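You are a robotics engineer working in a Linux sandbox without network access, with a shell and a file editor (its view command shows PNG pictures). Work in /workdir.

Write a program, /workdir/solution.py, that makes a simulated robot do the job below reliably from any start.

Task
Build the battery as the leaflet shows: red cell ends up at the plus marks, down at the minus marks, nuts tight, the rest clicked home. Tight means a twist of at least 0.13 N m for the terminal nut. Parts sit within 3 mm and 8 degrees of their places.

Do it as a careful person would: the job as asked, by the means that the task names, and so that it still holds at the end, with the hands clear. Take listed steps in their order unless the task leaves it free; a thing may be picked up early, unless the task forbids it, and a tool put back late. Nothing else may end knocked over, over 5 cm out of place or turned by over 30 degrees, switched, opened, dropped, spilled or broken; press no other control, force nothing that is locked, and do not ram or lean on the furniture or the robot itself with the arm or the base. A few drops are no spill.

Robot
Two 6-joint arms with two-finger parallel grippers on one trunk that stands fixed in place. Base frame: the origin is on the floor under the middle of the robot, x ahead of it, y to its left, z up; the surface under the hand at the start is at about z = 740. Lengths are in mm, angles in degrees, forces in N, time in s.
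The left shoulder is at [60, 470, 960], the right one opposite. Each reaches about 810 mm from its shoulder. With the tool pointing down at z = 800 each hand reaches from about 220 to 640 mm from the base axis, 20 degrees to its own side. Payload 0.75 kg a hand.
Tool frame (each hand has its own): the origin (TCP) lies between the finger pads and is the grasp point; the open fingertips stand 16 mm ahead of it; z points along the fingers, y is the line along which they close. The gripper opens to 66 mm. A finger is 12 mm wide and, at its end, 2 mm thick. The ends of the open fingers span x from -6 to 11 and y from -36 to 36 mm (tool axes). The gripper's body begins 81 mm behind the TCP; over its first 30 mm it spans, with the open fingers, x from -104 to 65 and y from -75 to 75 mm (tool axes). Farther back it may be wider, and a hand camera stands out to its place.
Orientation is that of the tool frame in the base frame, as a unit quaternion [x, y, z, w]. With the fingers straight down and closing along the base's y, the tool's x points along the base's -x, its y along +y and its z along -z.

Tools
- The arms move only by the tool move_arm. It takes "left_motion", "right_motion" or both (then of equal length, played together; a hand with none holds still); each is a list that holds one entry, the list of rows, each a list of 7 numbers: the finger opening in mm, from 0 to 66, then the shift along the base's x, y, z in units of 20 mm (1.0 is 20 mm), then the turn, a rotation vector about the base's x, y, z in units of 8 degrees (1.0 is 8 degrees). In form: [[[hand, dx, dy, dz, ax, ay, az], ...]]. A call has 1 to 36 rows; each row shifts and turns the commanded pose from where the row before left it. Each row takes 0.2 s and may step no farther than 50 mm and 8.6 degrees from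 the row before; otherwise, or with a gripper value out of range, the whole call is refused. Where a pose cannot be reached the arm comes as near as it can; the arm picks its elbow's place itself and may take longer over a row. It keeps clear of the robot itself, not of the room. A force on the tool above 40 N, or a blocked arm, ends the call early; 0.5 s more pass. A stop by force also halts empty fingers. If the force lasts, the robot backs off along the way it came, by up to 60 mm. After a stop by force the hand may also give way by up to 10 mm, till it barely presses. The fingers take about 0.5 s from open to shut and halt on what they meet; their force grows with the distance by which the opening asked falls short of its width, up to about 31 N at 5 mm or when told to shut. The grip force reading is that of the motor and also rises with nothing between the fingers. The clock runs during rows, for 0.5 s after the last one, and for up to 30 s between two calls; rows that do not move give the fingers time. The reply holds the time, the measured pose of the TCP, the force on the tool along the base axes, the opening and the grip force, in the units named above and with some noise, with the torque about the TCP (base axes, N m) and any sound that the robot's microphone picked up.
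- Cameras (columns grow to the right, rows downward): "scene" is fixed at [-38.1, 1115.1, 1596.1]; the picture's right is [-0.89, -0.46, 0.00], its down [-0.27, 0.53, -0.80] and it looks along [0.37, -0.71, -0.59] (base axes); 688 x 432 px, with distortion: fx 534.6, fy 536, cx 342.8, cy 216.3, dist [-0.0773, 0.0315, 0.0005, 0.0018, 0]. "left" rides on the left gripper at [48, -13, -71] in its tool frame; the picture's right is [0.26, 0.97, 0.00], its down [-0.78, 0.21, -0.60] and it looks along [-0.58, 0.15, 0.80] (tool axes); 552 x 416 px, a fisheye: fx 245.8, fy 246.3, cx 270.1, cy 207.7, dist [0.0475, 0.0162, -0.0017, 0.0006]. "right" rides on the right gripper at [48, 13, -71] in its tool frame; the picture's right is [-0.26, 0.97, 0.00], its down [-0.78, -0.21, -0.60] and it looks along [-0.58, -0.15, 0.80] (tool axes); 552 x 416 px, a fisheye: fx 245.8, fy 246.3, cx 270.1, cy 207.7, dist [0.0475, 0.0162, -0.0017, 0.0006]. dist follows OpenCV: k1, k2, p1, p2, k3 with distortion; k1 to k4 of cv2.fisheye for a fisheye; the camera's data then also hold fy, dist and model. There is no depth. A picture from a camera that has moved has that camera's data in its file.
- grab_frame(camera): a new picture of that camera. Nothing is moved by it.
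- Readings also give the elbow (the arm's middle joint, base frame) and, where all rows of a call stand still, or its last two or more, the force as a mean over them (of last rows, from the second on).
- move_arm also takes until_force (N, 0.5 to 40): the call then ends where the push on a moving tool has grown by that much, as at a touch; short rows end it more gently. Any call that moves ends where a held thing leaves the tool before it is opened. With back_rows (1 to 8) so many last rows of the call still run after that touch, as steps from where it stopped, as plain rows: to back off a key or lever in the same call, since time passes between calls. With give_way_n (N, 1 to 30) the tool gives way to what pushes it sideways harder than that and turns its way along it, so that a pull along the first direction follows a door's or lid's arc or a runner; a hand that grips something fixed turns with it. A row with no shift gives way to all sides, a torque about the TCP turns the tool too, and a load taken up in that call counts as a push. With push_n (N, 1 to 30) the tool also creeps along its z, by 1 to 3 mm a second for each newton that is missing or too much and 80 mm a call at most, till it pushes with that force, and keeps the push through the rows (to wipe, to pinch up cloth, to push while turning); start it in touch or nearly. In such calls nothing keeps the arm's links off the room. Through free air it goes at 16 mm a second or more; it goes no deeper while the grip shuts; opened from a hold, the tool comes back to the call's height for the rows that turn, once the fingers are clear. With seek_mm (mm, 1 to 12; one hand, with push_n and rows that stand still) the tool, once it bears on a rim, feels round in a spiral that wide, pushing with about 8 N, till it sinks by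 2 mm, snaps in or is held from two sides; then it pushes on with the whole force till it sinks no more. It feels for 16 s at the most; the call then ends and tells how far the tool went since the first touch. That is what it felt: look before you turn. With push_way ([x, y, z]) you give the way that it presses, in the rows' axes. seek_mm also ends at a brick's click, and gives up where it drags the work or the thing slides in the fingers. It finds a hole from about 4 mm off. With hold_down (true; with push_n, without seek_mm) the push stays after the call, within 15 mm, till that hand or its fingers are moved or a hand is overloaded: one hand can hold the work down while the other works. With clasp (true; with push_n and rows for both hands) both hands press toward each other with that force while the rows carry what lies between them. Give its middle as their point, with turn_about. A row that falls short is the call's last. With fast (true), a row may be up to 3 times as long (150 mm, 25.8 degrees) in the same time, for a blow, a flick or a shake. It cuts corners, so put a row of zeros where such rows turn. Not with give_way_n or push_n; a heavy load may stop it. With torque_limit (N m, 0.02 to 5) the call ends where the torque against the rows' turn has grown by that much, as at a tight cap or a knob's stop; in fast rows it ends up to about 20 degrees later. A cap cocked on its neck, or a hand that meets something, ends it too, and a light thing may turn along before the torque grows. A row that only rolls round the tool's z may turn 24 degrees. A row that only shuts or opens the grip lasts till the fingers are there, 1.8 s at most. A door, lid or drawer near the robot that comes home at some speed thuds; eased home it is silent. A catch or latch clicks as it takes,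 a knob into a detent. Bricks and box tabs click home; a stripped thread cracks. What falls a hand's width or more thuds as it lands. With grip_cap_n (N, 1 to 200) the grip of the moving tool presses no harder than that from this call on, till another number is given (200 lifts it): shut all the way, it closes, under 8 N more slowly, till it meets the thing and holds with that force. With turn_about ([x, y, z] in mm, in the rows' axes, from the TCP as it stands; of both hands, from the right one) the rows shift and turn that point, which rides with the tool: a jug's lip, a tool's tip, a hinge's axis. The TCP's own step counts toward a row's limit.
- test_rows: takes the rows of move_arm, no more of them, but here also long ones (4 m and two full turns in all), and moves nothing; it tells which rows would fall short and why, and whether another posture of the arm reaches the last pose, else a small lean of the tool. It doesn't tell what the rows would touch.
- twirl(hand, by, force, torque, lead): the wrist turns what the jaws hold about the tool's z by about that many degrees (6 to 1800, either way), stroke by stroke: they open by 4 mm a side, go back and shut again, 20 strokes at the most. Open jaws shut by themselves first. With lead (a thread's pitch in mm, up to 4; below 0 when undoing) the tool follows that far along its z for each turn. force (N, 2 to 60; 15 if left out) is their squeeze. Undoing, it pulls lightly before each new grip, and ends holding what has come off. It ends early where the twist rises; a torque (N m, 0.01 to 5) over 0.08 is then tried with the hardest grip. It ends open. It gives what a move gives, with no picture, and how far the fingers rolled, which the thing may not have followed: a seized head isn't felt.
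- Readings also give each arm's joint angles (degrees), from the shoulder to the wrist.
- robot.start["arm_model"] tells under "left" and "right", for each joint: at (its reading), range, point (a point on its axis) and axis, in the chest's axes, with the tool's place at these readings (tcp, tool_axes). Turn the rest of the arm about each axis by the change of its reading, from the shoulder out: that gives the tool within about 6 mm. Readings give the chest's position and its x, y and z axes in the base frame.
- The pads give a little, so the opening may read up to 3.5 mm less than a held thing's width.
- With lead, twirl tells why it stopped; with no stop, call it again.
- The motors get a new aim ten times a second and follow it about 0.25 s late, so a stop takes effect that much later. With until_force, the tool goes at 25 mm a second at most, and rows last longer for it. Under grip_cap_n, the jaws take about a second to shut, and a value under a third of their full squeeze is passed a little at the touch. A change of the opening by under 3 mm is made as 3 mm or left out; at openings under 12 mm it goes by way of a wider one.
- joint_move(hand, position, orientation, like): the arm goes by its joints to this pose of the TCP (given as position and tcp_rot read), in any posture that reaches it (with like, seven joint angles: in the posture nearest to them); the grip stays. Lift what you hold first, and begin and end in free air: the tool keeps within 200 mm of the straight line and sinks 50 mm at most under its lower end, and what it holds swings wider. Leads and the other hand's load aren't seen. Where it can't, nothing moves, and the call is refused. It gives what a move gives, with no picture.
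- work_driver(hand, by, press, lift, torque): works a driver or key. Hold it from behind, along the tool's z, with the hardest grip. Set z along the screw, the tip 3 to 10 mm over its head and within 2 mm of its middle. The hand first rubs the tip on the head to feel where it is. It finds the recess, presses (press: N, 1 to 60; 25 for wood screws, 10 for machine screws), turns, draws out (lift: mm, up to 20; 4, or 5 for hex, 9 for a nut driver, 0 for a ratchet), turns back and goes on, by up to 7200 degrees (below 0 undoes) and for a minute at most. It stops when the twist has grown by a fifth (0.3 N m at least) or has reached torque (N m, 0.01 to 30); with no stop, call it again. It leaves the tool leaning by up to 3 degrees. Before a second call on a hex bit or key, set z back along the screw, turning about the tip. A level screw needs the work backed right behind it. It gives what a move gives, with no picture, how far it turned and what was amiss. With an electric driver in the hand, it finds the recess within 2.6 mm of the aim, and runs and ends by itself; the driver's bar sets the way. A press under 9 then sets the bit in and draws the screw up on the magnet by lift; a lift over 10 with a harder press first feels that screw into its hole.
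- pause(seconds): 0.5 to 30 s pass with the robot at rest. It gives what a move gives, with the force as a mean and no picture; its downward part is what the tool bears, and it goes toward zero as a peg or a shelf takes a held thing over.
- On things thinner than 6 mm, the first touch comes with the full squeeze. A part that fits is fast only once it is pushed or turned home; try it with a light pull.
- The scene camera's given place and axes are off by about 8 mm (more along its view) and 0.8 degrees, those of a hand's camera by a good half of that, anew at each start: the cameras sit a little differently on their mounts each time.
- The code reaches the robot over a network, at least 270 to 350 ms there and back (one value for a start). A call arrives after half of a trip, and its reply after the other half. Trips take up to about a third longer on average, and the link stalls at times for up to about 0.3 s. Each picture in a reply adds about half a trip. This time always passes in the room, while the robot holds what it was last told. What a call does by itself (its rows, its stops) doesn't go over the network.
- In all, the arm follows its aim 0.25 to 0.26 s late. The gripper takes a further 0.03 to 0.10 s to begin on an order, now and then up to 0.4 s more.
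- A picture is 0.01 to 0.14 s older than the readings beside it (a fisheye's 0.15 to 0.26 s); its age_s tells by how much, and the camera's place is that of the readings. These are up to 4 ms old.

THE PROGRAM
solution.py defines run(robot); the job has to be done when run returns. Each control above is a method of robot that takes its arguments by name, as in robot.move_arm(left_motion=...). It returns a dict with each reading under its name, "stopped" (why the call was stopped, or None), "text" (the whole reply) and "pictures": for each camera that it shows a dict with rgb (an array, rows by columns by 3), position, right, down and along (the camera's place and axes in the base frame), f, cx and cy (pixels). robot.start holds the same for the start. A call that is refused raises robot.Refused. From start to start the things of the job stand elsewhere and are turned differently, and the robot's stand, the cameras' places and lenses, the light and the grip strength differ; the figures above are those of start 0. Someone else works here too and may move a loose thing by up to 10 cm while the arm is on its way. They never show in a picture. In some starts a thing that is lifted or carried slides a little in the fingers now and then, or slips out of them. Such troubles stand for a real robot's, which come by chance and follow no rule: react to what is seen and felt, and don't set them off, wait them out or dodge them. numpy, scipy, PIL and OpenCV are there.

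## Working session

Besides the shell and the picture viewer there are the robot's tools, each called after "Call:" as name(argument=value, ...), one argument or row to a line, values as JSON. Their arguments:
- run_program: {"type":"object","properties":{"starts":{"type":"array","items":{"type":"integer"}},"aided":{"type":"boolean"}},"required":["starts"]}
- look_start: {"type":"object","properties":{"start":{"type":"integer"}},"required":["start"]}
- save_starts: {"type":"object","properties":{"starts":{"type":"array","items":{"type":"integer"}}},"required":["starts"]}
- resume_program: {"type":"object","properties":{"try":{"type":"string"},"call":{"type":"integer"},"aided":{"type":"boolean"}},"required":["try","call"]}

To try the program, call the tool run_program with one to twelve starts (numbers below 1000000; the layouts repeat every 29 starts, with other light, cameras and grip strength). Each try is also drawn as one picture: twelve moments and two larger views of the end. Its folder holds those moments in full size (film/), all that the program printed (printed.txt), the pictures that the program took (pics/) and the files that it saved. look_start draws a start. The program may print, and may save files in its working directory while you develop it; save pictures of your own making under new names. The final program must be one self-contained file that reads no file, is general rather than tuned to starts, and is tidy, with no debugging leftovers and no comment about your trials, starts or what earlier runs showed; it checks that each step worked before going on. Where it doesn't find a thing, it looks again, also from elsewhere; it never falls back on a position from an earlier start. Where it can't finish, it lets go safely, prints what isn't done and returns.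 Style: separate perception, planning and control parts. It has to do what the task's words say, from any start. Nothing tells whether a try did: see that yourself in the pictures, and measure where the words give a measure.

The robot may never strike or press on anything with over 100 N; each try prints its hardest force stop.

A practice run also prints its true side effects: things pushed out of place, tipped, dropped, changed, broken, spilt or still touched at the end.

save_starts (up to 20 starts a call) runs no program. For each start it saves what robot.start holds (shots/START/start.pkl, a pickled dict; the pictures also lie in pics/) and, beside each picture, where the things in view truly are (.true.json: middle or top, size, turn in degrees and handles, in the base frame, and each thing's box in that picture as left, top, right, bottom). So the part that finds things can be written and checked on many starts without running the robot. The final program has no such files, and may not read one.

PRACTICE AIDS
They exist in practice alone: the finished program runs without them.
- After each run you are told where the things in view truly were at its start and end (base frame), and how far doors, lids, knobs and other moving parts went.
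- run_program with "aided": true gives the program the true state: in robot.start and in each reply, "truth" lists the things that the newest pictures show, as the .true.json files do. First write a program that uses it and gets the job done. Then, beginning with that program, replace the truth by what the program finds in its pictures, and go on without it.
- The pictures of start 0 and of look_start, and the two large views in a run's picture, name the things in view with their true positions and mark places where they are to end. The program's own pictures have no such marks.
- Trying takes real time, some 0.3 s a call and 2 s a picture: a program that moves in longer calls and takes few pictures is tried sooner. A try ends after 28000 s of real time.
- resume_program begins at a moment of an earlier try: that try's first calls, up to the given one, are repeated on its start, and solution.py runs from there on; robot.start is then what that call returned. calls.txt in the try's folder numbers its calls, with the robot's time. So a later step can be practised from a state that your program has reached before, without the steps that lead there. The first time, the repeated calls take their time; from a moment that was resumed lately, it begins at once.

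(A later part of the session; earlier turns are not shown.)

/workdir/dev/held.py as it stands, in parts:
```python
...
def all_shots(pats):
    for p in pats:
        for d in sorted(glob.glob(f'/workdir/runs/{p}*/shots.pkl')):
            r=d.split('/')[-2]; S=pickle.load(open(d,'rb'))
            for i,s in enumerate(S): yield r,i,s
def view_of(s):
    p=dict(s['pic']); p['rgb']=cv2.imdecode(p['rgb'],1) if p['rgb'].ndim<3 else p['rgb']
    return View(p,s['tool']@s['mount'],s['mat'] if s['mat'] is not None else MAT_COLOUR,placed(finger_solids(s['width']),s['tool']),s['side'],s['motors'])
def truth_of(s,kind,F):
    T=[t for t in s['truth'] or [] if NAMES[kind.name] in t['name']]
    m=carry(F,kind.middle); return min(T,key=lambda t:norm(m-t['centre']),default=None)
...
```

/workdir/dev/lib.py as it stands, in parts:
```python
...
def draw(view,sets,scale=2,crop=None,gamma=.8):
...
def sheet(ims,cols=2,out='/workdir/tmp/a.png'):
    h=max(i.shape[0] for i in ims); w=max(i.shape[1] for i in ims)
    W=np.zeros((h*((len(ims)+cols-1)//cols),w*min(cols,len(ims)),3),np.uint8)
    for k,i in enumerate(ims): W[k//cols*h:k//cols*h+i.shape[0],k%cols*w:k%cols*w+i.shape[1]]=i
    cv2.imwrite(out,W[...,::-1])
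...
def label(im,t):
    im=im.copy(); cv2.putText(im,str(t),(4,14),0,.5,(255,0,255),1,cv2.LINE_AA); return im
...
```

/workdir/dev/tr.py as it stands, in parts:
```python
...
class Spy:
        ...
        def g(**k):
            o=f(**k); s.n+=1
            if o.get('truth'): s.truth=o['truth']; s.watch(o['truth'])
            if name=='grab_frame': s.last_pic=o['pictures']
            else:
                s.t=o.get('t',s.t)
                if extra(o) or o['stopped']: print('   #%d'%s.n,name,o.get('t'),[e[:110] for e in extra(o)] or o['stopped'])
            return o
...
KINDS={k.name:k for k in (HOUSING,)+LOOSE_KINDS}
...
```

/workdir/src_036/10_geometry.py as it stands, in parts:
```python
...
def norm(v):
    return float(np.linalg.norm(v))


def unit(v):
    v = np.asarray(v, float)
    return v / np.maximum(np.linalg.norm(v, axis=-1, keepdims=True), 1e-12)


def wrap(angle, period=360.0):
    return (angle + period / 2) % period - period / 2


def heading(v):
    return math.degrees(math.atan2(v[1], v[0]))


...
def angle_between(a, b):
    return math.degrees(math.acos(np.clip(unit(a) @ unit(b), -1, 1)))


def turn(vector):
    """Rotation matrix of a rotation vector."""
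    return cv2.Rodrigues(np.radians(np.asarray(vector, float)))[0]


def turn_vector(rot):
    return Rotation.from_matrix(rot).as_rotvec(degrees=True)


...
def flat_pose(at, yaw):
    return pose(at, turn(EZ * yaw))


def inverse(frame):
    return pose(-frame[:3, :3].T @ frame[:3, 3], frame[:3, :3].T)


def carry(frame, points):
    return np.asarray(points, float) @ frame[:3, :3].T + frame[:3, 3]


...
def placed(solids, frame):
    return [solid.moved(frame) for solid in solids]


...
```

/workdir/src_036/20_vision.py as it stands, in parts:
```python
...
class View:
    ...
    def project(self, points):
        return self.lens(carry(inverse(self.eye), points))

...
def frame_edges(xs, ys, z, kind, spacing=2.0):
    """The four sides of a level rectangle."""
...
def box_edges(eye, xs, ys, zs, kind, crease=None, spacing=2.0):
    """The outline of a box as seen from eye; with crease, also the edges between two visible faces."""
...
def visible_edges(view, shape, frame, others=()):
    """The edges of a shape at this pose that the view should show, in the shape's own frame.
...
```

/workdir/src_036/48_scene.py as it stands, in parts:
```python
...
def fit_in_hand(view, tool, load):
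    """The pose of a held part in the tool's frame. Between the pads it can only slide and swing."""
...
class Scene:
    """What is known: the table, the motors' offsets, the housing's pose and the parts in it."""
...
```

```bash
cd /workdir/runs; for s in 6 9 11 7; do echo "--- $s"; grep -h "^!!\|RESULT\|TRIAL\|TEXT\|hold\|stance\|down\|held housing\|grip" 037_start$s/log.txt | cut -c1-330; done
```

```text
--- 6
  #60 stance 10.8 left 9 [0.6 -0.4 -0.7] to 5.1 [290.0 -30.0] -70.0
  #68 grip 7.8 9 [-0.2 0.1 0.1 -0.0 0.1 0.0]
  #70 held housing s26 sup 0.92 210 [581.3 43.1 890.0] err [4.3 0.1 -0.0] tilt 1/1 yaw -0.5 [0.5 0.0 0.2 -0.4 -0.3 2.3]
  #73 held housing s27 sup 0.92 219 [293.0 -32.0 809.0] err [6.0 -1.0 3.0] tilt 1/2 yaw -0.0 [-0.2 0.3 -0.1 0.1 0.2 0.1]
  #75 down [0.6 -1.5 2.3] [-1.8 3.5 4.3]
  #98 grip 7.0 7.8 [-0.7 -0.3 2.4 0.1 -0.0 -0.0]
  #100 hold 8.0 [-0.0 -0.0 -1.0]
TEXT ['the right tool went since the first touch: [-0.4, 1.6, -0.7]'] None
  #112 TRIAL 8 [-0.5 -0.0 19.6] -> [-7.5 7.1 16.4] [-6.9 6.7 16.4] [0.3 -0.5 9.2] t 20 clicks 0
TEXT ['the right tool went since the first touch: [-0.9, -1.9, -16.9]', 'stopped in row 2 (right hand): it sank and bears again, or is held from two sides; the commanded pose is now the measured one'] stopped in row 2 (right hand): it sank and bears again, or is held from two sides; the commanded pose is now the measured one
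  #129 TRIAL 4 [0.4 -0.1 21.4] -> [-0.2 0.4 -0.7] [-0.2 2.2 -0.8] [0.1 -0.6 5.4] t 9 clicks 0
TEXT ['the right tool went since the first touch: [-1.0, -0.3, -0.5]'] None
  #142 TRIAL 8 [-0.7 0.4 28.2] -> [-6.3 6.6 16.4] [-6.1 6.4 16.2] [0.2 0.5 8.9] t 20 clicks 0
TEXT ['the right tool went since the first touch: [0.8, 0.2, -17.0]', 'stopped in row 2 (right hand): it sank and bears again, or is held from two sides; the commanded pose is now the measured one'] stopped in row 2 (right hand): it sank and bears again, or is held from two sides; the commanded pose is now the measured one
  #162 TRIAL 4 [0.1 0.1 19.9] -> [-2.4 4.0 -0.7] [-0.2 2.5 -0.5] [0.3 0.5 4.8] t 10 clicks 0
TEXT ['the right tool went since the first touch: [0.7, 0.8, -1.4]'] None
  #173 TRIAL 8 [0.4 -0.5 28.9] -> [-0.2 -0.0 12.7] [-0.2 0.3 14.6] [0.7 -0.9 9.4] t 20 clicks 0
TEXT ['the right tool went since the first touch: [-0.7, -2.0, -0.8]'] None
  #188 TRIAL 4 [-0.0 0.4 20.3] -> [-2.7 5.3 15.7] [-2.1 5.2 15.6] [0.0 -0.2 6.0] t 20 clicks 0
RESULT
--- 9
  #59 stance 12.7 left 9 [0.7 -0.1 -0.7] to 5.8 [270.0 -40.0] -80.0
  #65 grip 8.0 9 [-0.9 0.0 0.6 0.0 -0.1 -0.3]
  #67 held housing s26 sup 0.95 175 [615.2 56.9 895.4] err [3.2 -1.1 1.4] tilt 1/1 yaw 0.5 [0.3 -0.8 0.0 -0.4 -0.4 -0.6]
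  #71 held housing s27 sup 0.47 90 [273.0 -40.6 812.3] err [3.0 -2.6 4.3] tilt 6/0 yaw 4.7 [-1.1 3.8 1.9 4.1 1.2 -1.5]
  #73 down [-0.3 0.7 2.0] [-6.5 10.1 8.4]
  #85 stance 0.3 right 55 [0.0 0.0 -1.0] to 0.1 [270.0 -40.0] -80.0
  #90 grip 54.8 55 [-0.2 -0.4 0.8 0.0 -0.1 0.1]
  #92 held housing s33 sup 0.99 209 [267.7 -41.2 896.5] err [0.7 -2.2 -0.5] tilt 2/1 yaw -0.4 [0.6 0.0 -0.1 -0.1 -0.7 0.0]
  #95 held housing s34 sup 0.98 208 [272.4 -36.8 811.9] err [2.4 -1.8 1.9] tilt 1/2 yaw -0.2 [-0.0 0.0 -0.0 0.0 0.0 -0.0]
  #96 down [1.5 1.4 0.9] [1.4 0.3 2.5]
  #121 grip 30.8 32 [-0.1 0.3 -0.4 0.2 0.0 -0.1]
  #123 hold 31.8 [0.0 0.0 -1.0]
TEXT ['the right tool went since the first touch: [-0.1, 1.4, -1.6]'] None
  #137 TRIAL 8 [1.1 0.5 21.9] -> [-3.4 4.1 15.6] [-3.7 3.8 16.7] [0.6 -1.1 9.5] t 20 clicks 0
TEXT ['the right tool went since the first touch: [-4.1, 1.4, -17.1]', 'stopped in row 2 (right hand): it sank and bears again, or is held from two sides; the commanded pose is now the measured one'] stopped in row 2 (right hand): it sank and bears again, or is held from two sides; the commanded pose is now the measured one
  #154 TRIAL 4 [0.2 -0.0 20.2] -> [-3.7 -1.2 -1.9] [-1.6 0.3 -2.2] [0.0 -0.5 5.4] t 14 clicks 0
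TEXT ['the right tool went since the first touch: [0.0, 1.7, -2.5]'] None
  #170 TRIAL 8 [0.8 -0.3 19.1] -> [-1.9 1.3 11.6] [-2.2 0.7 14.1] [-1.1 -0.3 9.6] t 19 clicks 0
TEXT ['the right tool went since the first touch: [0.0, 2.8, -1.8]'] None
  #184 TRIAL 4 [0.6 -0.5 20.5] -> [-1.8 0.1 18.7] [3.4 -0.3 20.5] [-1.6 -1.2 6.5] t 18 clicks 0
TEXT ['the right tool went since the first touch: [0.1, 2.0, -3.3]'] None
  #198 TRIAL 8 [0.6 -0.2 27.4] -> [-4.4 3.0 15.5] [-2.3 1.9 19.4] [-0.7 0.5 9.4] t 20 clicks 0
TEXT ['the right tool went since the first touch: [1.1, 2.1, -3.8]'] None
!! the housing is no longer where it was
  #209 TRIAL 4 [-0.5 0.3 27.8] -> [-2.5 2.1 11.6] [-2.0 2.3 13.0] [0.3 -0.1 6.1] t 20 clicks 0
RESULT
--- 11
  #57 stance 12.4 right 55 [0.2 0.5 -0.9] to 6.1 [310.0 -30.0] -50.0
  #66 grip 15.3 15 [0.2 -0.7 -0.3 0.1 0.1 -0.1]
  #72 down [-1.3 -0.3 -2.0] [-9.1 -0.4 9.8]
  #78 stance 9.9 right 55 [0.2 0.5 -0.9] to 3.6 [310.0 -30.0] -50.0
  #83 grip 56.1 55 [-0.3 1.1 2.0 9.8 -0.1 -0.3]
  #85 held housing s32 sup 0.92 23 [560.9 14.4 887.5] err [-2.1 -9.6 1.5] tilt 33/31 yaw 1.2 [-16.0 -0.4 -7.4 -1.1 31.2 0.4]
!! #87 Trouble the right hand was stopped | place_housing:121 move_housing:137 put_down:224 travel:54 move:36
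  #90 held housing s33 sup 0.88 22 [310.0 -30.1 906.7] err [-3.0 -3.1 2.7] tilt 6/4 yaw 0.1 [-1.0 -0.0 -0.9 -0.0 2.0 0.3]
  #93 held housing s34 sup 0.88 22 [340.5 -456.4 865.7] err [-9.5 -7.4 -1.3] tilt 63/61 yaw 0.9 [0.0 -0.1 -0.1 -0.1 0.2 -0.0]
  #96 down [-0.5 -0.8 -1.8] [-3.1 0.4 15.4]
  #99 stance 1.5 right 55 [-0.2 -0.0 -1.0] to 0.8 [310.0 -30.0] -50.0
!! #101 Trouble the housing is no longer where it was | place_housing:121 move_housing:136 take:178
  #130 stance 4.1 right 55 [-0.2 -0.1 -1.0] to 0.8 [310.0 -30.0] -50.0
  #136 grip 55.5 55 [0.6 1.1 0.7 5.0 0.3 0.0]
  #138 held housing s50 sup 0.96 247 [265.2 -456.6 902.6] err [-3.8 -6.6 0.6] tilt 2/0 yaw 0.0 [0.1 1.4 -0.6 3.7 0.4 -0.7]
  #140 held housing s51 sup 0.96 246 [306.8 -28.9 806.0] err [-2.2 -1.9 3.0] tilt 0/1 yaw -0.4 [-0.0 0.3 0.0 0.4 0.1 0.1]
  #142 down [-2.4 1.3 2.1] [-0.2 -1.2 10.1]
  #165 grip 6.9 7.8 [1.7 -0.1 1.9 0.2 0.5 -0.0]
  #167 hold 7.9 [0.0 -0.0 -1.0]
TEXT ['the right tool went since the first touch: [-0.1, 0.3, -0.1]'] None
  #183 TRIAL 8 [0.3 0.2 19.6] -> [-0.2 1.0 -0.9] [0.1 1.6 -0.7] [-0.4 -1.1 9.2] t 20 clicks 0
TEXT ['the right tool went since the first touch: [3.4, -11.6, -0.3]'] None
  #201 TRIAL 4 [-0.6 0.4 19.6] -> [7.2 3.5 15.8] [6.8 3.6 15.8] [0.0 0.1 5.8] t 16 clicks 0
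TEXT ['the right tool went since the first touch: [-0.1, 0.5, 0.1]'] None
  #215 TRIAL 8 [0.0 0.7 20.2] -> [-2.7 5.2 -1.9] [-1.3 4.0 -3.0] [0.2 -0.9 9.2] t 20 clicks 0
TEXT ['the right tool went since the first touch: [-2.3, -3.4, -0.2]'] None
  #237 TRIAL 4 [-0.1 -0.2 19.4] -> [0.1 -1.4 -1.1] [-0.5 2.0 -1.2] [0.4 -0.2 6.2] t 20 clicks 0
TEXT ['the right tool went since the first touch: [0.9, 0.7, -1.2]'] None
  #248 TRIAL 8 [0.4 -0.8 27.6] -> [-0.7 0.6 13.2] [-0.0 0.1 13.8] [-0.0 0.0 9.4] t 20 clicks 0
TEXT ['the right tool went since the first touch: [1.5, -2.3, 0.0]'] None
  #268 TRIAL 4 [0.6 0.1 20.5] -> [2.4 3.7 16.3] [2.6 2.0 16.7] [-0.3 -0.2 6.1] t 19 clicks 0
RESULT
--- 7
  #59 stance 9.2 right 55 [0.7 0.3 -0.6] to 4.1 [310.0 -20.0] -60.0
  #68 grip 19.5 19 [0.7 1.0 2.2 -0.3 0.3 0.0]
  #76 down [0.3 -0.4 -0.9] [-7.1 0.6 13.3]
  #79 stance 8.6 right 55 [0.7 0.3 -0.6] to 3.5 [310.0 -20.0] -60.0
  #84 grip 54.9 55 [4.1 -0.4 1.8 0.2 0.5 -0.2]
  #86 held housing s31 sup 0.42 61 [564.3 67.4 885.8] err [5.3 -5.6 -4.2] tilt 1/1 yaw -1.0 [-0.4 -0.2 0.7 -0.5 0.5 -0.1]
  #89 held housing s32 sup 0.41 60 [314.5 -16.1 813.5] err [6.5 -3.1 -0.5] tilt 2/2 yaw -1.6 [-0.1 -0.2 0.7 -0.5 0.6 -0.0]
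  #92 down [2.2 1.9 -1.4] [-5.4 -4.3 6.7]
  #116 grip 6.9 7.8 [0.5 -0.4 0.8 -0.1 -0.1 0.3]
  #118 hold 7.9 [0.0 -0.0 -1.0]
TEXT ['the right tool went since the first touch: [-1.4, 1.8, -16.6]', 'stopped in row 2 (right hand): it sank and bears again, or is held from two sides; the commanded pose is now the measured one'] stopped in row 2 (right hand): it sank and bears again, or is held from two sides; the commanded pose is now the measured one
  #126 TRIAL 8 [0.1 -0.9 28.6] -> [-1.6 -0.2 -2.3] [0.2 1.9 -0.9] [-0.0 -2.1 7.6] t 10 clicks 0
TEXT ['the right tool went since the first touch: [0.6, 3.3, -16.8]', 'stopped in row 2 (right hand): it sank and bears again, or is held from two sides; the commanded pose is now the measured one'] stopped in row 2 (right hand): it sank and bears again, or is held from two sides; the commanded pose is now the measured one
  #148 TRIAL 4 [2.2 -0.3 18.9] -> [-0.5 1.8 -0.4] [-0.1 1.8 -0.4] [-0.4 -1.3 5.4] t 9 clicks 0
TEXT ['the right tool went since the first touch: [-0.1, 0.2, -0.3]'] None
  #165 TRIAL 8 [0.7 -0.0 19.5] -> [-3.2 9.1 16.7] [-2.3 8.4 17.1] [0.8 -0.4 9.2] t 20 clicks 0
TEXT ['the right tool went since the first touch: [-3.5, -4.5, -14.4]', 'stopped in row 2 (right hand): it sank and bears again, or is held from two sides; the commanded pose is now the measured one'] stopped in row 2 (right hand): it sank and bears again, or is held from two sides; the commanded pose is now the measured one
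  #179 TRIAL 4 [-0.1 -0.9 18.6] -> [-0.7 -1.7 1.8] [-1.3 3.6 1.8] [2.2 2.0 5.3] t 13 clicks 0
TEXT ['the right tool went since the first touch: [1.7, 1.7, -5.4]', 'stopped in row 2 (right hand): it sank and bears again, or is held from two sides; the commanded pose is now the measured one'] stopped in row 2 (right hand): it sank and bears again, or is held from two sides; the commanded pose is now the measured one
  #192 TRIAL 8 [-0.4 0.3 20.1] -> [-2.6 6.1 -0.7] [-2.2 6.4 -2.1] [-0.7 -1.1 8.2] t 12 clicks 0
RESULT crash
```

```bash
cd /workdir/dev; cat > rel.py <<'E'
"""error of the held part relative to the housing, in the tool frame, from pictures that show both"""
from held import *
R=collections.defaultdict(list); sizes={}
for r,i,s in all_shots(sys.argv[1].split(',')):
    f={x[0]:x for x in s.get('fits',[])}
    if 'held' not in f or 'aim' not in f or min(f['held'][3],f['aim'][3])<.6: continue
    kind=KINDS[f['held'][1]]; F=f['held'][2]; H=f['aim'][2]
    t=truth_of(s,kind,F); h=truth_of(s,HOUSING,H)
    if not t or not h: continue
    sizes[kind.name]=t['size'],2*kind.middle-2*kind.corners.min(0)
    e=(carry(F,kind.middle)-carry(H,HOUSING.middle))-(np.array(t['centre'])-h['centre'])
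    if norm(e)>8: continue
    tool=s['tool']; P=inverse(tool)@F
    key=kind.name+(' w%d'%(10*round(s['width']/10)))+(' down' if P[2,2]>0 else '')+' '+s['side']
    R[key].append(np.r_[tool[:3,:3].T@e,H[:3,:3].T@e,0 if kind.is_round else wrap(heading(F[:3,0])-heading(H[:3,0])-t['yaw']+h['yaw'],180),int(r.split('start')[1])+100*int(r[:3])])
for k,v in sorted(R.items()):
    v=np.array(v); G_=[v[v[:,-1]==g][:,:-1] for g in np.unique(v[:,-1])]; M=np.array([g.mean(0) for g in G_])
    print('%-24s n=%3d/%2d tool %s sd %s | yaw %.1f sd %.1f | within %s'%(k,len(v),len(M),M.mean(0)[:3].round(1),M.std(0)[:3].round(1),M[:,6].mean(),M[:,6].std(),np.mean([g.std(0)[:3] for g in G_],0).round(1)))
print(sizes)
E
python3 rel.py 036,037
```

```text
board w10 right          n=133/ 8 tool [-0.2 -0.8  1.8] sd [0.7 0.3 0.2] | yaw 0.1 sd 0.5 | within [0.4 0.3 0.4]
board w30 right          n= 31/ 1 tool [-0.4 -0.1  1.1] sd [0. 0. 0.] | yaw 0.6 sd 0.0 | within [0.4 0.3 0.3]
cell w20 down right      n=134/ 9 tool [-0.9 -0.2  1.6] sd [0.3 0.3 0.2] | yaw 0.0 sd 0.0 | within [0.5 0.5 0.6]
cell w20 left            n=137/ 9 tool [-0.1  0.1 -0.8] sd [0.2 0.3 0.4] | yaw 0.0 sd 0.0 | within [0.5 0.5 0.5]
cover w50 left           n=  3/ 1 tool [ 0.1 -0.3 -1.4] sd [0. 0. 0.] | yaw -0.3 sd 0.0 | within [0.4 0.1 0.2]
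cover w50 right          n=  6/ 3 tool [ 0.2  0.1 -0.4] sd [0.4 0.6 1.3] | yaw -0.1 sd 0.2 | within [0.5 0.2 0.2]
disc w10 left            n=  3/ 1 tool [ 1.4  0.1 -0.7] sd [0. 0. 0.] | yaw 0.0 sd 0.0 | within [0.2 0.5 0.4]
disc w10 right           n= 33/ 7 tool [ 0.1  0.1 -0.7] sd [0.5 0.5 0.3] | yaw 0.0 sd 0.0 | within [0.4 0.3 0.3]
disc w20 left            n= 29/ 4 tool [ 0.2  0.3 -0.9] sd [0.5 1.  0.8] | yaw 0.0 sd 0.0 | within [0.3 0.3 0.3]
disc w20 right           n= 13/ 4 tool [ 0.7 -0.  -1. ] sd [0.2 0.6 0.4] | yaw 0.0 sd 0.0 | within [0.3 0.2 0.3]
nut w20 left             n=  8/ 1 tool [-0.7 -0.3  0.6] sd [0. 0. 0.] | yaw 0.0 sd 0.0 | within [1.3 1.  1.1]
nut w20 right            n=153/ 8 tool [ 0.4  0.  -0.6] sd [0.5 0.4 0.4] | yaw 0.0 sd 0.0 | within [0.4 0.4 0.4]
spacer w50 left          n= 10/ 4 tool [-0.2 -0.3 -2.4] sd [0.5 0.3 0.6] | yaw -0.1 sd 0.0 | within [0.1 0.3 0.2]
spacer w50 right         n=  2/ 1 tool [ 0.5 -1.  -2.5] sd [0. 0. 0.] | yaw 0.3 sd 0.0 | within [0.3 0.4 0.2]
{'cell': ([21.0, 21.0, 70.0], array([21., 21., 70.])), 'spacer': ([112.0, 55.0, 13.0], array([112.,  55.,  13.])), 'disc': ([45.0, 45.0, 11.0], array([45., 45., 11.])), 'nut': ([19.0, 19.0, 14.0], array([19., 19., 14.])), 'cover': ([112.0, 55.0, 30.0], array([112.,  55.,  30.])), 'board': ([8.0, 32.0, 42.0], array([ 7.8, 32. , 42. ]))}
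```

```bash
cd /workdir/dev; cat > v_board.py <<'E'
from held import *
ims=[]
for run in sys.argv[1].split(','):
  n=0
  for r,i,s in all_shots([run]):
    f={x[0]:x for x in s.get('fits',[])}
    if 'held' not in f or 'aim' not in f or f['held'][1]!='board': continue
    F=f['held'][2]; H=f['aim'][2]; P=inverse(s['tool'])@F
    h=carry(inverse(H),F[:3,3])[2]-26
    if not 17<h<24: continue
    v=view_of(s); print(r,i,'in hand',carry(P,BOARD.middle),'foot',P[:3,3],'h %.1f'%h)
    c=v.project(carry(F,[0,0,12])); sz=62
    e=visible_edges(v,BOARD.shape,F); sc=Scene(); sc.fitted=[SEATS[k] for k in s['fitted']]; eh=visible_edges(v,sc.assembly_shape,H,placed(BOARD.solids,F))
    crop=(c[0]-sz,c[1]-sz,c[0]+sz,c[1]+sz)
    ims+= [label(draw(v,[],4,crop),r+' %d'%i),draw(v,[(v.project(carry(F,e.points)),(255,0,255)),(v.project(carry(H,eh.points)),(0,0,255))],4,crop)]
    break
sheet(ims,4 if len(ims)>4 else 2)
E
python3 v_board.py 037_start6,037_start9,036_start4,036_start5
```

```text
037_start6 39 in hand [ 4.55 -0.24 22.24] foot [ 4.77  0.07 43.24] h 19.5
037_start9 46 in hand [ 5.26 -0.28 23.54] foot [ 6.29 -0.1  44.52] h 19.3
036_start4 239 in hand [ 5.35 -0.21 26.41] foot [ 5.53 -0.12 47.41] h 20.6
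036_start5 234 in hand [ 2.85 -0.21 24.4 ] foot [ 2.78 -0.08 45.4 ] h 19.2
```

View /workdir/tmp/a.png

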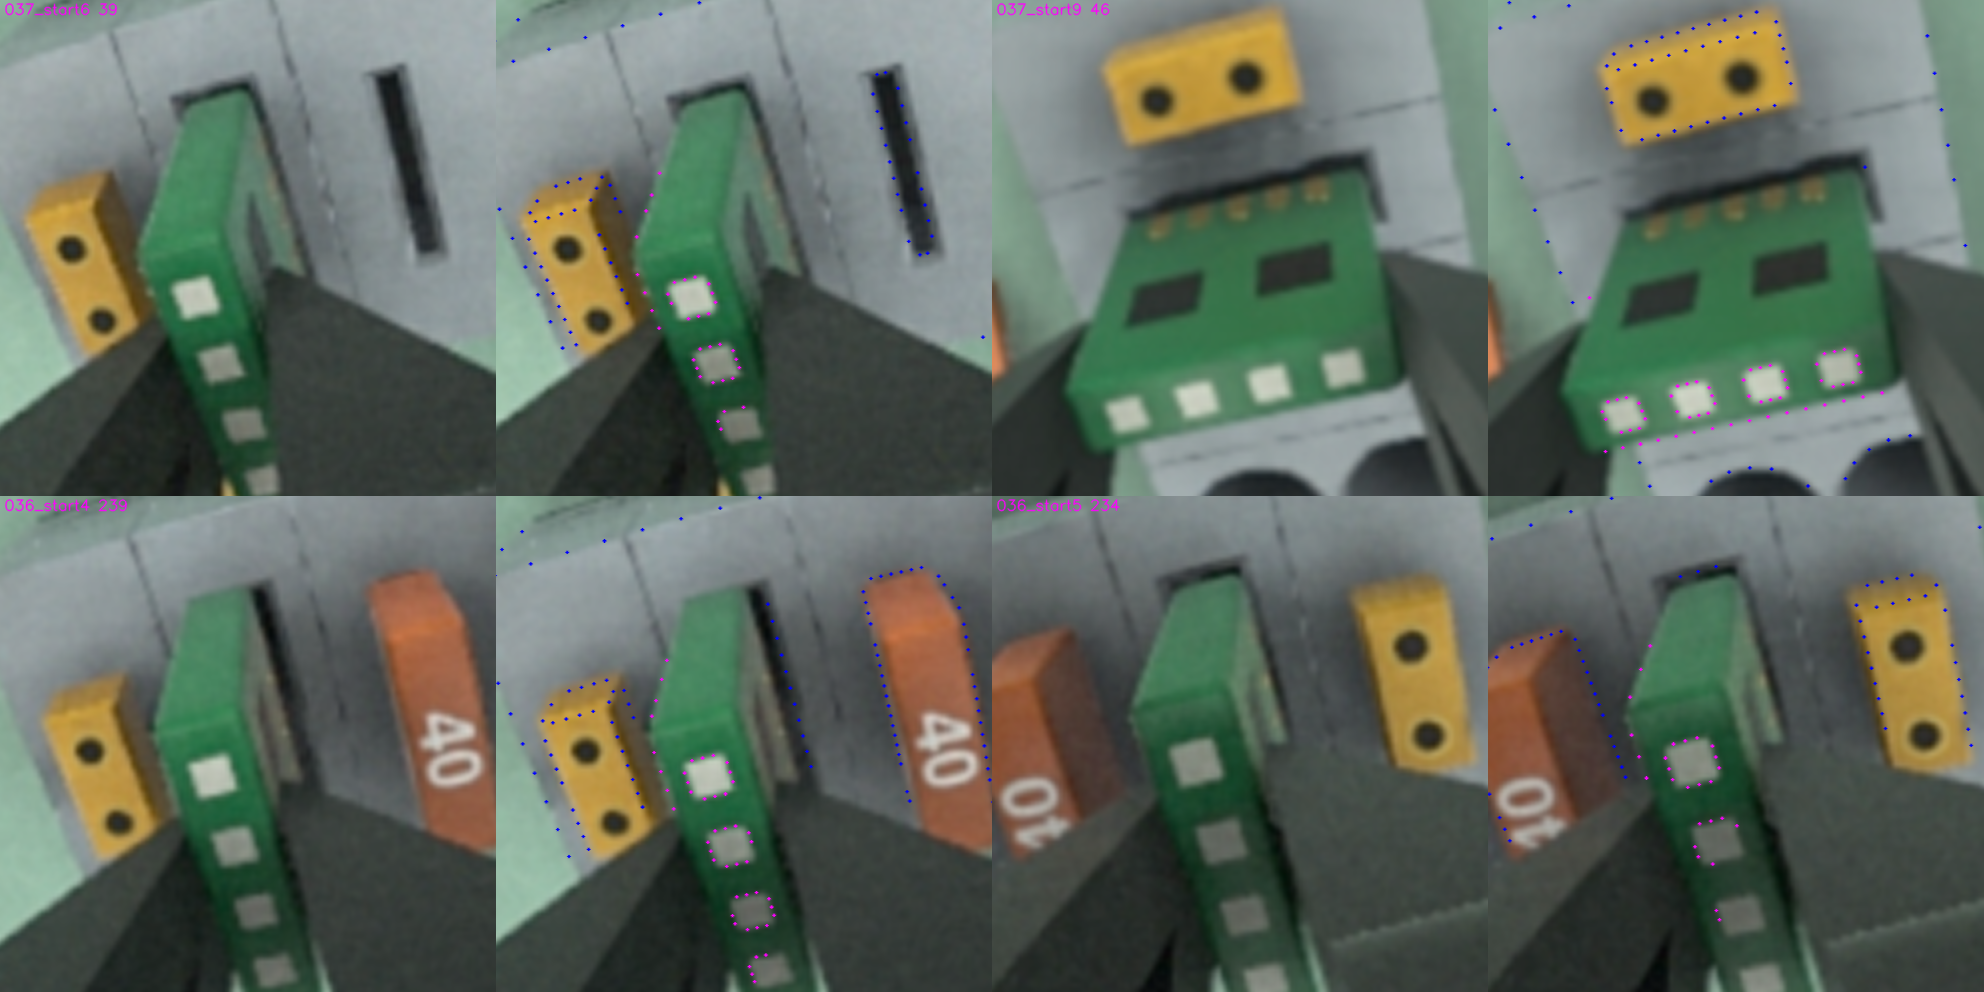

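```bash
cd /workdir/dev; cat > rel2.py <<'E'
"""replay: error of the held part relative to the housing with the present model"""
from held import *
import os
def collect(runs,name):
    fn=f'/workdir/tmp/rel_{name}_{runs}.pkl'
    if os.path.exists(fn): return pickle.load(open(fn,'rb'))
    L=[]
    for r,i,s in all_shots(runs.split(',')):
        f={x[0]:x for x in s.get('fits',[])}
        if 'held' not in f or 'aim' not in f or min(f['held'][3],f['aim'][3])<.6 or f['held'][1]!=name: continue
        L.append((r,i,s))
    pickle.dump(L,open(fn,'wb')); return L
def evaluate(L,kind,every=1,hmin=-99,out=None):
    R=collections.defaultdict(list)
    for r,i,s in L[::every]:
        f={x[0]:x for x in s['fits']}; F=f['held'][2]; H=f['aim'][2]; tool=s['tool']
        if carry(inverse(H),F[:3,3])[2]<hmin: continue
        if 'view' not in s: s['view']=view_of(s)
        t=truth_of(s,kind,F); h=truth_of(s,HOUSING,H)
        if not t or not h: continue
        P=inverse(tool)@F
        for _ in range(2): fit=fit_in_hand(s['view'],tool,Load(kind,P,0)); P=fit.pose
        F=tool@P
        e=(carry(F,kind.middle)-carry(H,HOUSING.middle))-(np.array(t['centre'])-h['centre'])
        if norm(e)>8: continue
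        key=' w%d'%(10*round(s['width']/10))+(' down' if P[2,2]>0 else '')+' '+s['side']
        R[key].append(np.r_[tool[:3,:3].T@e,carry(P,kind.middle)[1],fit.support,angle_between(F[:3,2],EZ)-t['tilt'],int(r.split('start')[1])+100*int(r[:3])])
        if out is not None: out.append((r,i,s,F,H))
    for k,v in sorted(R.items()):
        v=np.array(v); G_=[v[v[:,-1]==g][:,:-1] for g in np.unique(v[:,-1])]; M=np.array([g.mean(0) for g in G_])
        print('%-16s n=%3d/%2d tool %s sd %s | y %.2f sup %.2f tilt %.1f | within %s'%(k,len(v),len(M),M.mean(0)[:3].round(1),M.std(0)[:3].round(1),*M[:,3:6].mean(0),np.mean([g.std(0)[:3] for g in G_],0).round(1)))
E
cat > t_b.py <<'E'
from rel2 import *
L=collect('036,037','board')
def mk(kind='green?',w=16,t=3.9,led=42.2,useled=True,foot=0):
    def shape(eye):
        edges = box_edges(eye, (-t, t), (-w, w), (foot, 42), kind,spacing=1.5)
        if useled and unit(eye - 42 * EZ)[2] > 0.3:
            for y in (-10.7, -3.6, 3.6, 10.7):
                edges += frame_edges((-1.9, 1.9), (y - 1.9, y + 1.9), led, "bright", 1.2)
        return edges
    return shape
evaluate(L,BOARD,2,43)
for kw in (dict(),dict(kind='green'),dict(useled=False),dict(led=43),dict(kind='any')):
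    BOARD.shape=mk(**kw); print(kw); evaluate(L,BOARD,2,43)
E
python3 t_b.py
```

```text
 w10 right       n= 58/ 8 tool [-0.1 -0.8  1.7] sd [0.7 0.2 0.3] | y -0.34 sup 0.99 tilt -0.4 | within [0.4 0.3 0.2]
 w30 right       n= 11/ 1 tool [-0.3 -0.1  1.1] sd [0. 0. 0.] | y -0.11 sup 0.99 tilt 1.7 | within [0.3 0.3 0.3]
{}
 w10 right       n= 58/ 8 tool [ 0.3 -0.7  1.6] sd [0.7 0.2 0.3] | y -0.18 sup 0.98 tilt -0.3 | within [0.4 0.3 0.2]
 w30 right       n= 11/ 1 tool [-0.4 -0.2  1.3] sd [0. 0. 0.] | y -0.19 sup 0.95 tilt 2.2 | within [0.6 0.4 0.5]
{'kind': 'green'}
 w10 right       n= 58/ 8 tool [ 0.2 -0.7  1.6] sd [0.5 0.2 0.3] | y -0.19 sup 0.96 tilt -0.3 | within [0.4 0.3 0.2]
 w30 right       n= 11/ 1 tool [-0.6 -0.2  1.2] sd [0. 0. 0.] | y -0.21 sup 0.88 tilt 1.0 | within [0.4 0.4 0.3]
{'useled': False}
 w10 right       n= 58/ 8 tool [ 0.2 -0.7  2.2] sd [0.7 0.2 0.2] | y -0.24 sup 0.96 tilt -0.1 | within [0.4 0.3 0.3]
 w30 right       n= 11/ 1 tool [-1.  -0.2  1.8] sd [0. 0. 0.] | y -0.25 sup 0.98 tilt 1.3 | within [0.4 0.4 1.3]
{'led': 43}
 w10 right       n= 58/ 8 tool [ 0.3 -0.7  2.2] sd [0.7 0.2 0.3] | y -0.19 sup 0.98 tilt -0.3 | within [0.4 0.3 0.2]
 w30 right       n= 11/ 1 tool [-0.7 -0.2  1.6] sd [0. 0. 0.] | y -0.19 sup 0.98 tilt 0.4 | within [0.5 0.4 0.3]
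{'kind': 'any'}
 w10 right       n= 58/ 8 tool [ 0.3 -0.7  1.6] sd [0.6 0.2 0.4] | y -0.24 sup 0.98 tilt -0.1 | within [0.4 0.3 0.3]
 w30 right       n= 11/ 1 tool [-0.4 -0.1  1.9] sd [0. 0. 0.] | y -0.08 sup 0.95 tilt 3.1 | within [0.6 0.5 0.5]
```

```bash
cd /workdir/dev; cat > t_b2.py <<'E'
from rel2 import *
L=collect('036,037','board'); ims=[]
for r,i,s in L:
    f={x[0]:x for x in s['fits']}; F=f['held'][2]; H=f['aim'][2]; tool=s['tool']
    P=inverse(H)@F; h=P[2,3]-26
    if h>17.5 or not r.startswith('037'): continue
    t=truth_of(s,BOARD,F); ht=truth_of(s,HOUSING,H); TH=flat_pose(np.array(ht['centre'])-46*EZ,ht['yaw'])
    tm=carry(inverse(TH),t['centre'])-[BOARD_SLOT,0,47]
    print(r,i,'est mid',carry(P,BOARD.middle)-[BOARD_SLOT,0,47],'foot',P[:3,3]-[BOARD_SLOT,0,26],'rot',turn_vector(P[:3,:3]@(np.eye(3) if P[0,0]>0 else turn(EZ*180))),'| true mid',tm.round(1),'tilt',t['tilt'],'yaw',wrap(t['yaw']-ht['yaw'],180),'Htilt',ht['tilt'],'camx',(inverse(H)@tool)[:2,0].round(0),'sup %.2f'%f['aim'][3])
    if h<3 and len(ims)<4:
        v=view_of(s); sc=Scene(); e=visible_edges(v,BOARD.shape,F); eh=visible_edges(v,sc.assembly_shape,H,placed(BOARD.solids,F))
        ims.append(label(draw(v,[(v.project(carry(F,e.points)),(255,0,255)),(v.project(carry(H,eh.points)),(0,0,255))],2,(60,120,500,416)),r+' %d'%i))
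sheet(ims,2)
E
python3 t_b2.py
```

```text
037_start11 66 est mid [-0.1   1.62 -0.69] foot [ 0.15  1.65 -0.69] rot [ 0.07 -0.66  0.55] | true mid [-1.   0.1  1. ] tilt 1 yaw 0.0 Htilt 0 camx [ 0. -1.] sup 0.93
037_start11 73 est mid [ 7.45  2.55 16.14] foot [ 7.16  3.06 16.15] rot [1.39 0.78 2.46] | true mid [ 6.1  0.7 18. ] tilt 1 yaw 2.0 Htilt 0 camx [ 0. -1.] sup 0.97
037_start11 79 est mid [-0.54  2.8  -2.61] foot [-0.52  3.29 -2.61] rot [ 1.34 -0.06  0.42] | true mid [-0.8 -0.3  1. ] tilt 1 yaw 0.0 Htilt 0 camx [ 0. -1.] sup 0.65
037_start11 86 est mid [-0.09  2.21 -0.96] foot [ 0.36  1.76 -0.95] rot [-1.23 -1.23  0.32] | true mid [-1.4 -0.1  1. ] tilt 2 yaw 0.0 Htilt 0 camx [ 0. -1.] sup 0.93
037_start11 91 est mid [ 0.4   2.19 14.08] foot [ 0.88  0.9  14.13] rot [-3.55 -1.27  1.66] | true mid [-1.4 -0.1 17. ] tilt 5 yaw 1.0 Htilt 0 camx [ 0. -1.] sup 0.90
037_start11 98 est mid [ 7.98 14.74 16.93] foot [ 8.39 13.52 16.97] rot [-3.37 -0.98  4.53] | true mid [ 6.8 13.7 19. ] tilt 5 yaw 5.0 Htilt 0 camx [ 0. -1.] sup 0.95
037_start6 41 est mid [-6.45  6.37 16.42] foot [-6.94  6.66 16.43] rot [0.8  1.34 0.14] | true mid [-7.3  5.  18. ] tilt 0 yaw 0.0 Htilt 0 camx [-0. -1.] sup 0.93
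037_start6 48 est mid [ 0.09  1.79 -0.71] foot [ 0.13  0.97 -0.69] rot [-2.23 -0.11  0.37] | true mid [-0.9  0.3  1. ] tilt 2 yaw 0.0 Htilt 0 camx [ 0. -1.] sup 0.92
037_start6 54 est mid [-5.    4.7  16.04] foot [-5.5   4.58 16.05] rot [-0.32  1.36 -0.43] | true mid [-5.8  3.3 18. ] tilt 1 yaw -1.0 Htilt 0 camx [-0. -1.] sup 0.93
037_start6 61 est mid [ 0.52  1.68 -0.62] foot [ 0.77  1.05 -0.61] rot [-1.7  -0.71 -0.44] | true mid [-0.5  0.3  1. ] tilt 2 yaw -1.0 Htilt 0 camx [-0. -1.] sup 0.93
037_start6 66 est mid [ 0.21  1.11 14.46] foot [ 0.92 -0.65 14.55] rot [-4.83 -1.91  0.47] | true mid [-2.2 -1.3 16. ] tilt 6 yaw 0.0 Htilt 0 camx [ 0. -1.] sup 0.92
037_start6 72 est mid [-0.69  4.23 16.03] foot [-0.35  3.24 16.06] rot [-2.71 -0.92  0.44] | true mid [-2.   1.9 18. ] tilt 4 yaw 0.0 Htilt 0 camx [-0. -1.] sup 0.93
037_start7 45 est mid [-0.28  2.06 -0.88] foot [ 0.19  1.92 -0.88] rot [-0.38 -1.3   0.13] | true mid [-1.   0.5  1. ] tilt 3 yaw 0.0 Htilt 0 camx [ 0. -1.] sup 0.93
037_start7 52 est mid [-0.06  1.89 -0.62] foot [ 0.13  2.05 -0.62] rot [ 0.42 -0.52 -0.02] | true mid [-0.5  0.3  1. ] tilt 2 yaw 0.0 Htilt 0 camx [-0. -1.] sup 0.94
037_start7 59 est mid [-1.2   8.12 17.03] foot [-1.28  8.49 17.04] rot [ 1.    0.24 -0.26] | true mid [-1.7  5.8 19. ] tilt 3 yaw 0.0 Htilt 0 camx [-0. -1.] sup 0.94
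037_start7 65 est mid [0.46 3.05 2.7 ] foot [0.7  2.71 2.71] rot [-0.94 -0.64  1.44] | true mid [-0.5  1.3  4. ] tilt 3 yaw 1.0 Htilt 0 camx [ 0. -1.] sup 0.91
037_start7 71 est mid [ 0.48  4.27 -1.19] foot [ 0.65  4.16 -1.19] rot [-0.29 -0.46  0.58] | true mid [-0.5  0.3  1. ] tilt 5 yaw 0.0 Htilt 1 camx [ 0. -1.] sup 0.75
037_start9 49 est mid [-3.68  3.45 16.67] foot [-3.68  3.78 16.68] rot [ 0.91  0.01 -0.67] | true mid [-4.   3.6 18. ] tilt 2 yaw 0.0 Htilt 0 camx [ 1. -0.] sup 0.92
037_start9 56 est mid [-0.88  0.29 -0.8 ] foot [ 0.61  0.47 -0.74] rot [ 0.51 -4.05 -0.5 ] | true mid [-0.7 -0.   1. ] tilt 1 yaw 0.0 Htilt 0 camx [ 1. -0.] sup 0.83
037_start9 63 est mid [-1.17  1.2  15.53] foot [ 1.11  1.32 15.66] rot [ 0.36 -6.23 -0.79] | true mid [ 0.6  0.8 18. ] tilt 10 yaw -2.0 Htilt 0 camx [ 1. -0.] sup 0.94
037_start9 67 est mid [ 1.44  0.47 16.26] foot [ 2.63  0.22 16.3 ] rot [-0.69 -3.26  0.45] | true mid [ 2.4 -0.6 18. ] tilt 4 yaw -1.0 Htilt 0 camx [1. 0.] sup 0.93
037_start9 68 est mid [ 1.52  0.42 16.38] foot [ 2.77  0.14 16.42] rot [-0.76 -3.41  0.46] | true mid [ 2.4 -0.6 18. ] tilt 4 yaw -1.0 Htilt 0 camx [1. 0.] sup 0.93
037_start9 69 est mid [ 1.13  0.63 15.95] foot [ 5.55  0.37 16.42] rot [ -0.78 -12.14   0.45] | true mid [ 1.4 -0.4 18. ] tilt 11 yaw 0.0 Htilt 0 camx [1. 0.] sup 0.92
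```

```bash
cd /workdir/dev; cat > t_b.py <<'E'
from rel2 import *
L=collect('036,037','board')
def mk(kind='green?',w=16,t=3.9,led=42.2,useled=True,foot=0,p=7.0,top=42,s=1.9,box=True):
    def shape(eye):
        edges = box_edges(eye, (-t, t), (-w, w), (foot, top), kind,spacing=1.5)
        if not box: edges=edges[edges.points[:,2]>41]
        if useled and unit(eye - 42 * EZ)[2] > 0.3:
            for y in np.array((-1.5,-.5,.5,1.5))*p:
                edges += frame_edges((-s, s), (y - s, y + s), led, "bright", 1.2)
        return edges
    return shape
A=[x for x in L if x[0][:3]=='036']; B=[x for x in L if x[0][:3]=='037']
for kw in (dict(p=7.13),dict(p=7,w=15.8,t=3.75),dict(p=7,w=15.8,t=3.75,foot=.5),dict(p=7,w=15.7,t=3.7,foot=.3,top=41.7,led=42.1,s=1.8),dict(useled=False,w=15.7,t=3.7,foot=.3,top=41.7)):
    BOARD.shape=mk(**kw); print(kw); evaluate(A,BOARD,2,43); evaluate(B,BOARD,3,43)
E
python3 t_b.py
```

```text
{'p': 7.13}
 w10 right       n= 19/ 5 tool [ 0.6 -0.6  1.6] sd [0.6 0.3 0.3] | y -0.16 sup 0.97 tilt -0.5 | within [0.3 0.2 0.1]
 w10 right       n= 27/ 3 tool [-0.  -0.8  1.4] sd [0.2 0.1 0.2] | y -0.20 sup 0.99 tilt 0.1 | within [0.5 0.4 0.4]
 w30 right       n= 10/ 1 tool [-0.6 -0.2  1.1] sd [0. 0. 0.] | y -0.21 sup 0.96 tilt 1.4 | within [0.5 0.3 0.5]
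{'p': 7, 'w': 15.8, 't': 3.75}
 w10 right       n= 19/ 5 tool [ 1.  -0.5  0.9] sd [0.6 0.2 0.5] | y 0.01 sup 0.99 tilt -0.5 | within [0.3 0.2 0.1]
 w10 right       n= 27/ 3 tool [ 0.3 -0.7  0.9] sd [0.  0.1 0.6] | y -0.07 sup 0.99 tilt -0.1 | within [0.5 0.4 0.5]
 w30 right       n= 10/ 1 tool [-0.  -0.  -0.1] sd [0. 0. 0.] | y 0.00 sup 0.96 tilt 1.2 | within [0.5 0.4 0.6]
{'p': 7, 'w': 15.8, 't': 3.75, 'foot': 0.5}
 w10 right       n= 19/ 5 tool [ 1.1 -0.4  0.9] sd [0.6 0.2 0.5] | y 0.03 sup 0.98 tilt -0.6 | within [0.3 0.2 0.1]
 w10 right       n= 27/ 3 tool [ 0.4 -0.7  0.9] sd [0.1 0.1 0.6] | y -0.04 sup 0.99 tilt 0.1 | within [0.5 0.4 0.5]
 w30 right       n= 10/ 1 tool [-0.1 -0.  -0.1] sd [0. 0. 0.] | y 0.00 sup 0.98 tilt 0.8 | within [0.4 0.3 0.3]
{'p': 7, 'w': 15.7, 't': 3.7, 'foot': 0.3, 'top': 41.7, 'led': 42.1, 's': 1.8}
 w10 right       n= 19/ 5 tool [ 1.2 -0.4  0.5] sd [0.6 0.2 0.4] | y 0.04 sup 0.98 tilt -0.5 | within [0.3 0.2 0.1]
 w10 right       n= 27/ 3 tool [ 0.4 -0.7  0.6] sd [0.  0.1 0.6] | y -0.03 sup 0.98 tilt -0.1 | within [0.4 0.4 0.5]
 w30 right       n= 10/ 1 tool [ 0.   0.  -0.5] sd [0. 0. 0.] | y 0.02 sup 0.98 tilt 0.9 | within [0.5 0.3 0.3]
{'useled': False, 'w': 15.7, 't': 3.7, 'foot': 0.3, 'top': 41.7}
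 w10 right       n= 19/ 5 tool [ 0.9 -0.6  2. ] sd [0.6 0.3 0.3] | y -0.17 sup 0.95 tilt -0.4 | within [0.3 0.2 0.2]
 w10 right       n= 27/ 3 tool [ 0.3 -0.9  1.3] sd [0.2 0.1 0.4] | y -0.22 sup 0.98 tilt -0.2 | within [0.4 0.4 0.5]
 w30 right       n= 10/ 1 tool [-0.4 -0.1  0.1] sd [0. 0. 0.] | y -0.12 sup 0.98 tilt 1.2 | within [0.4 0.3 1.3]
```

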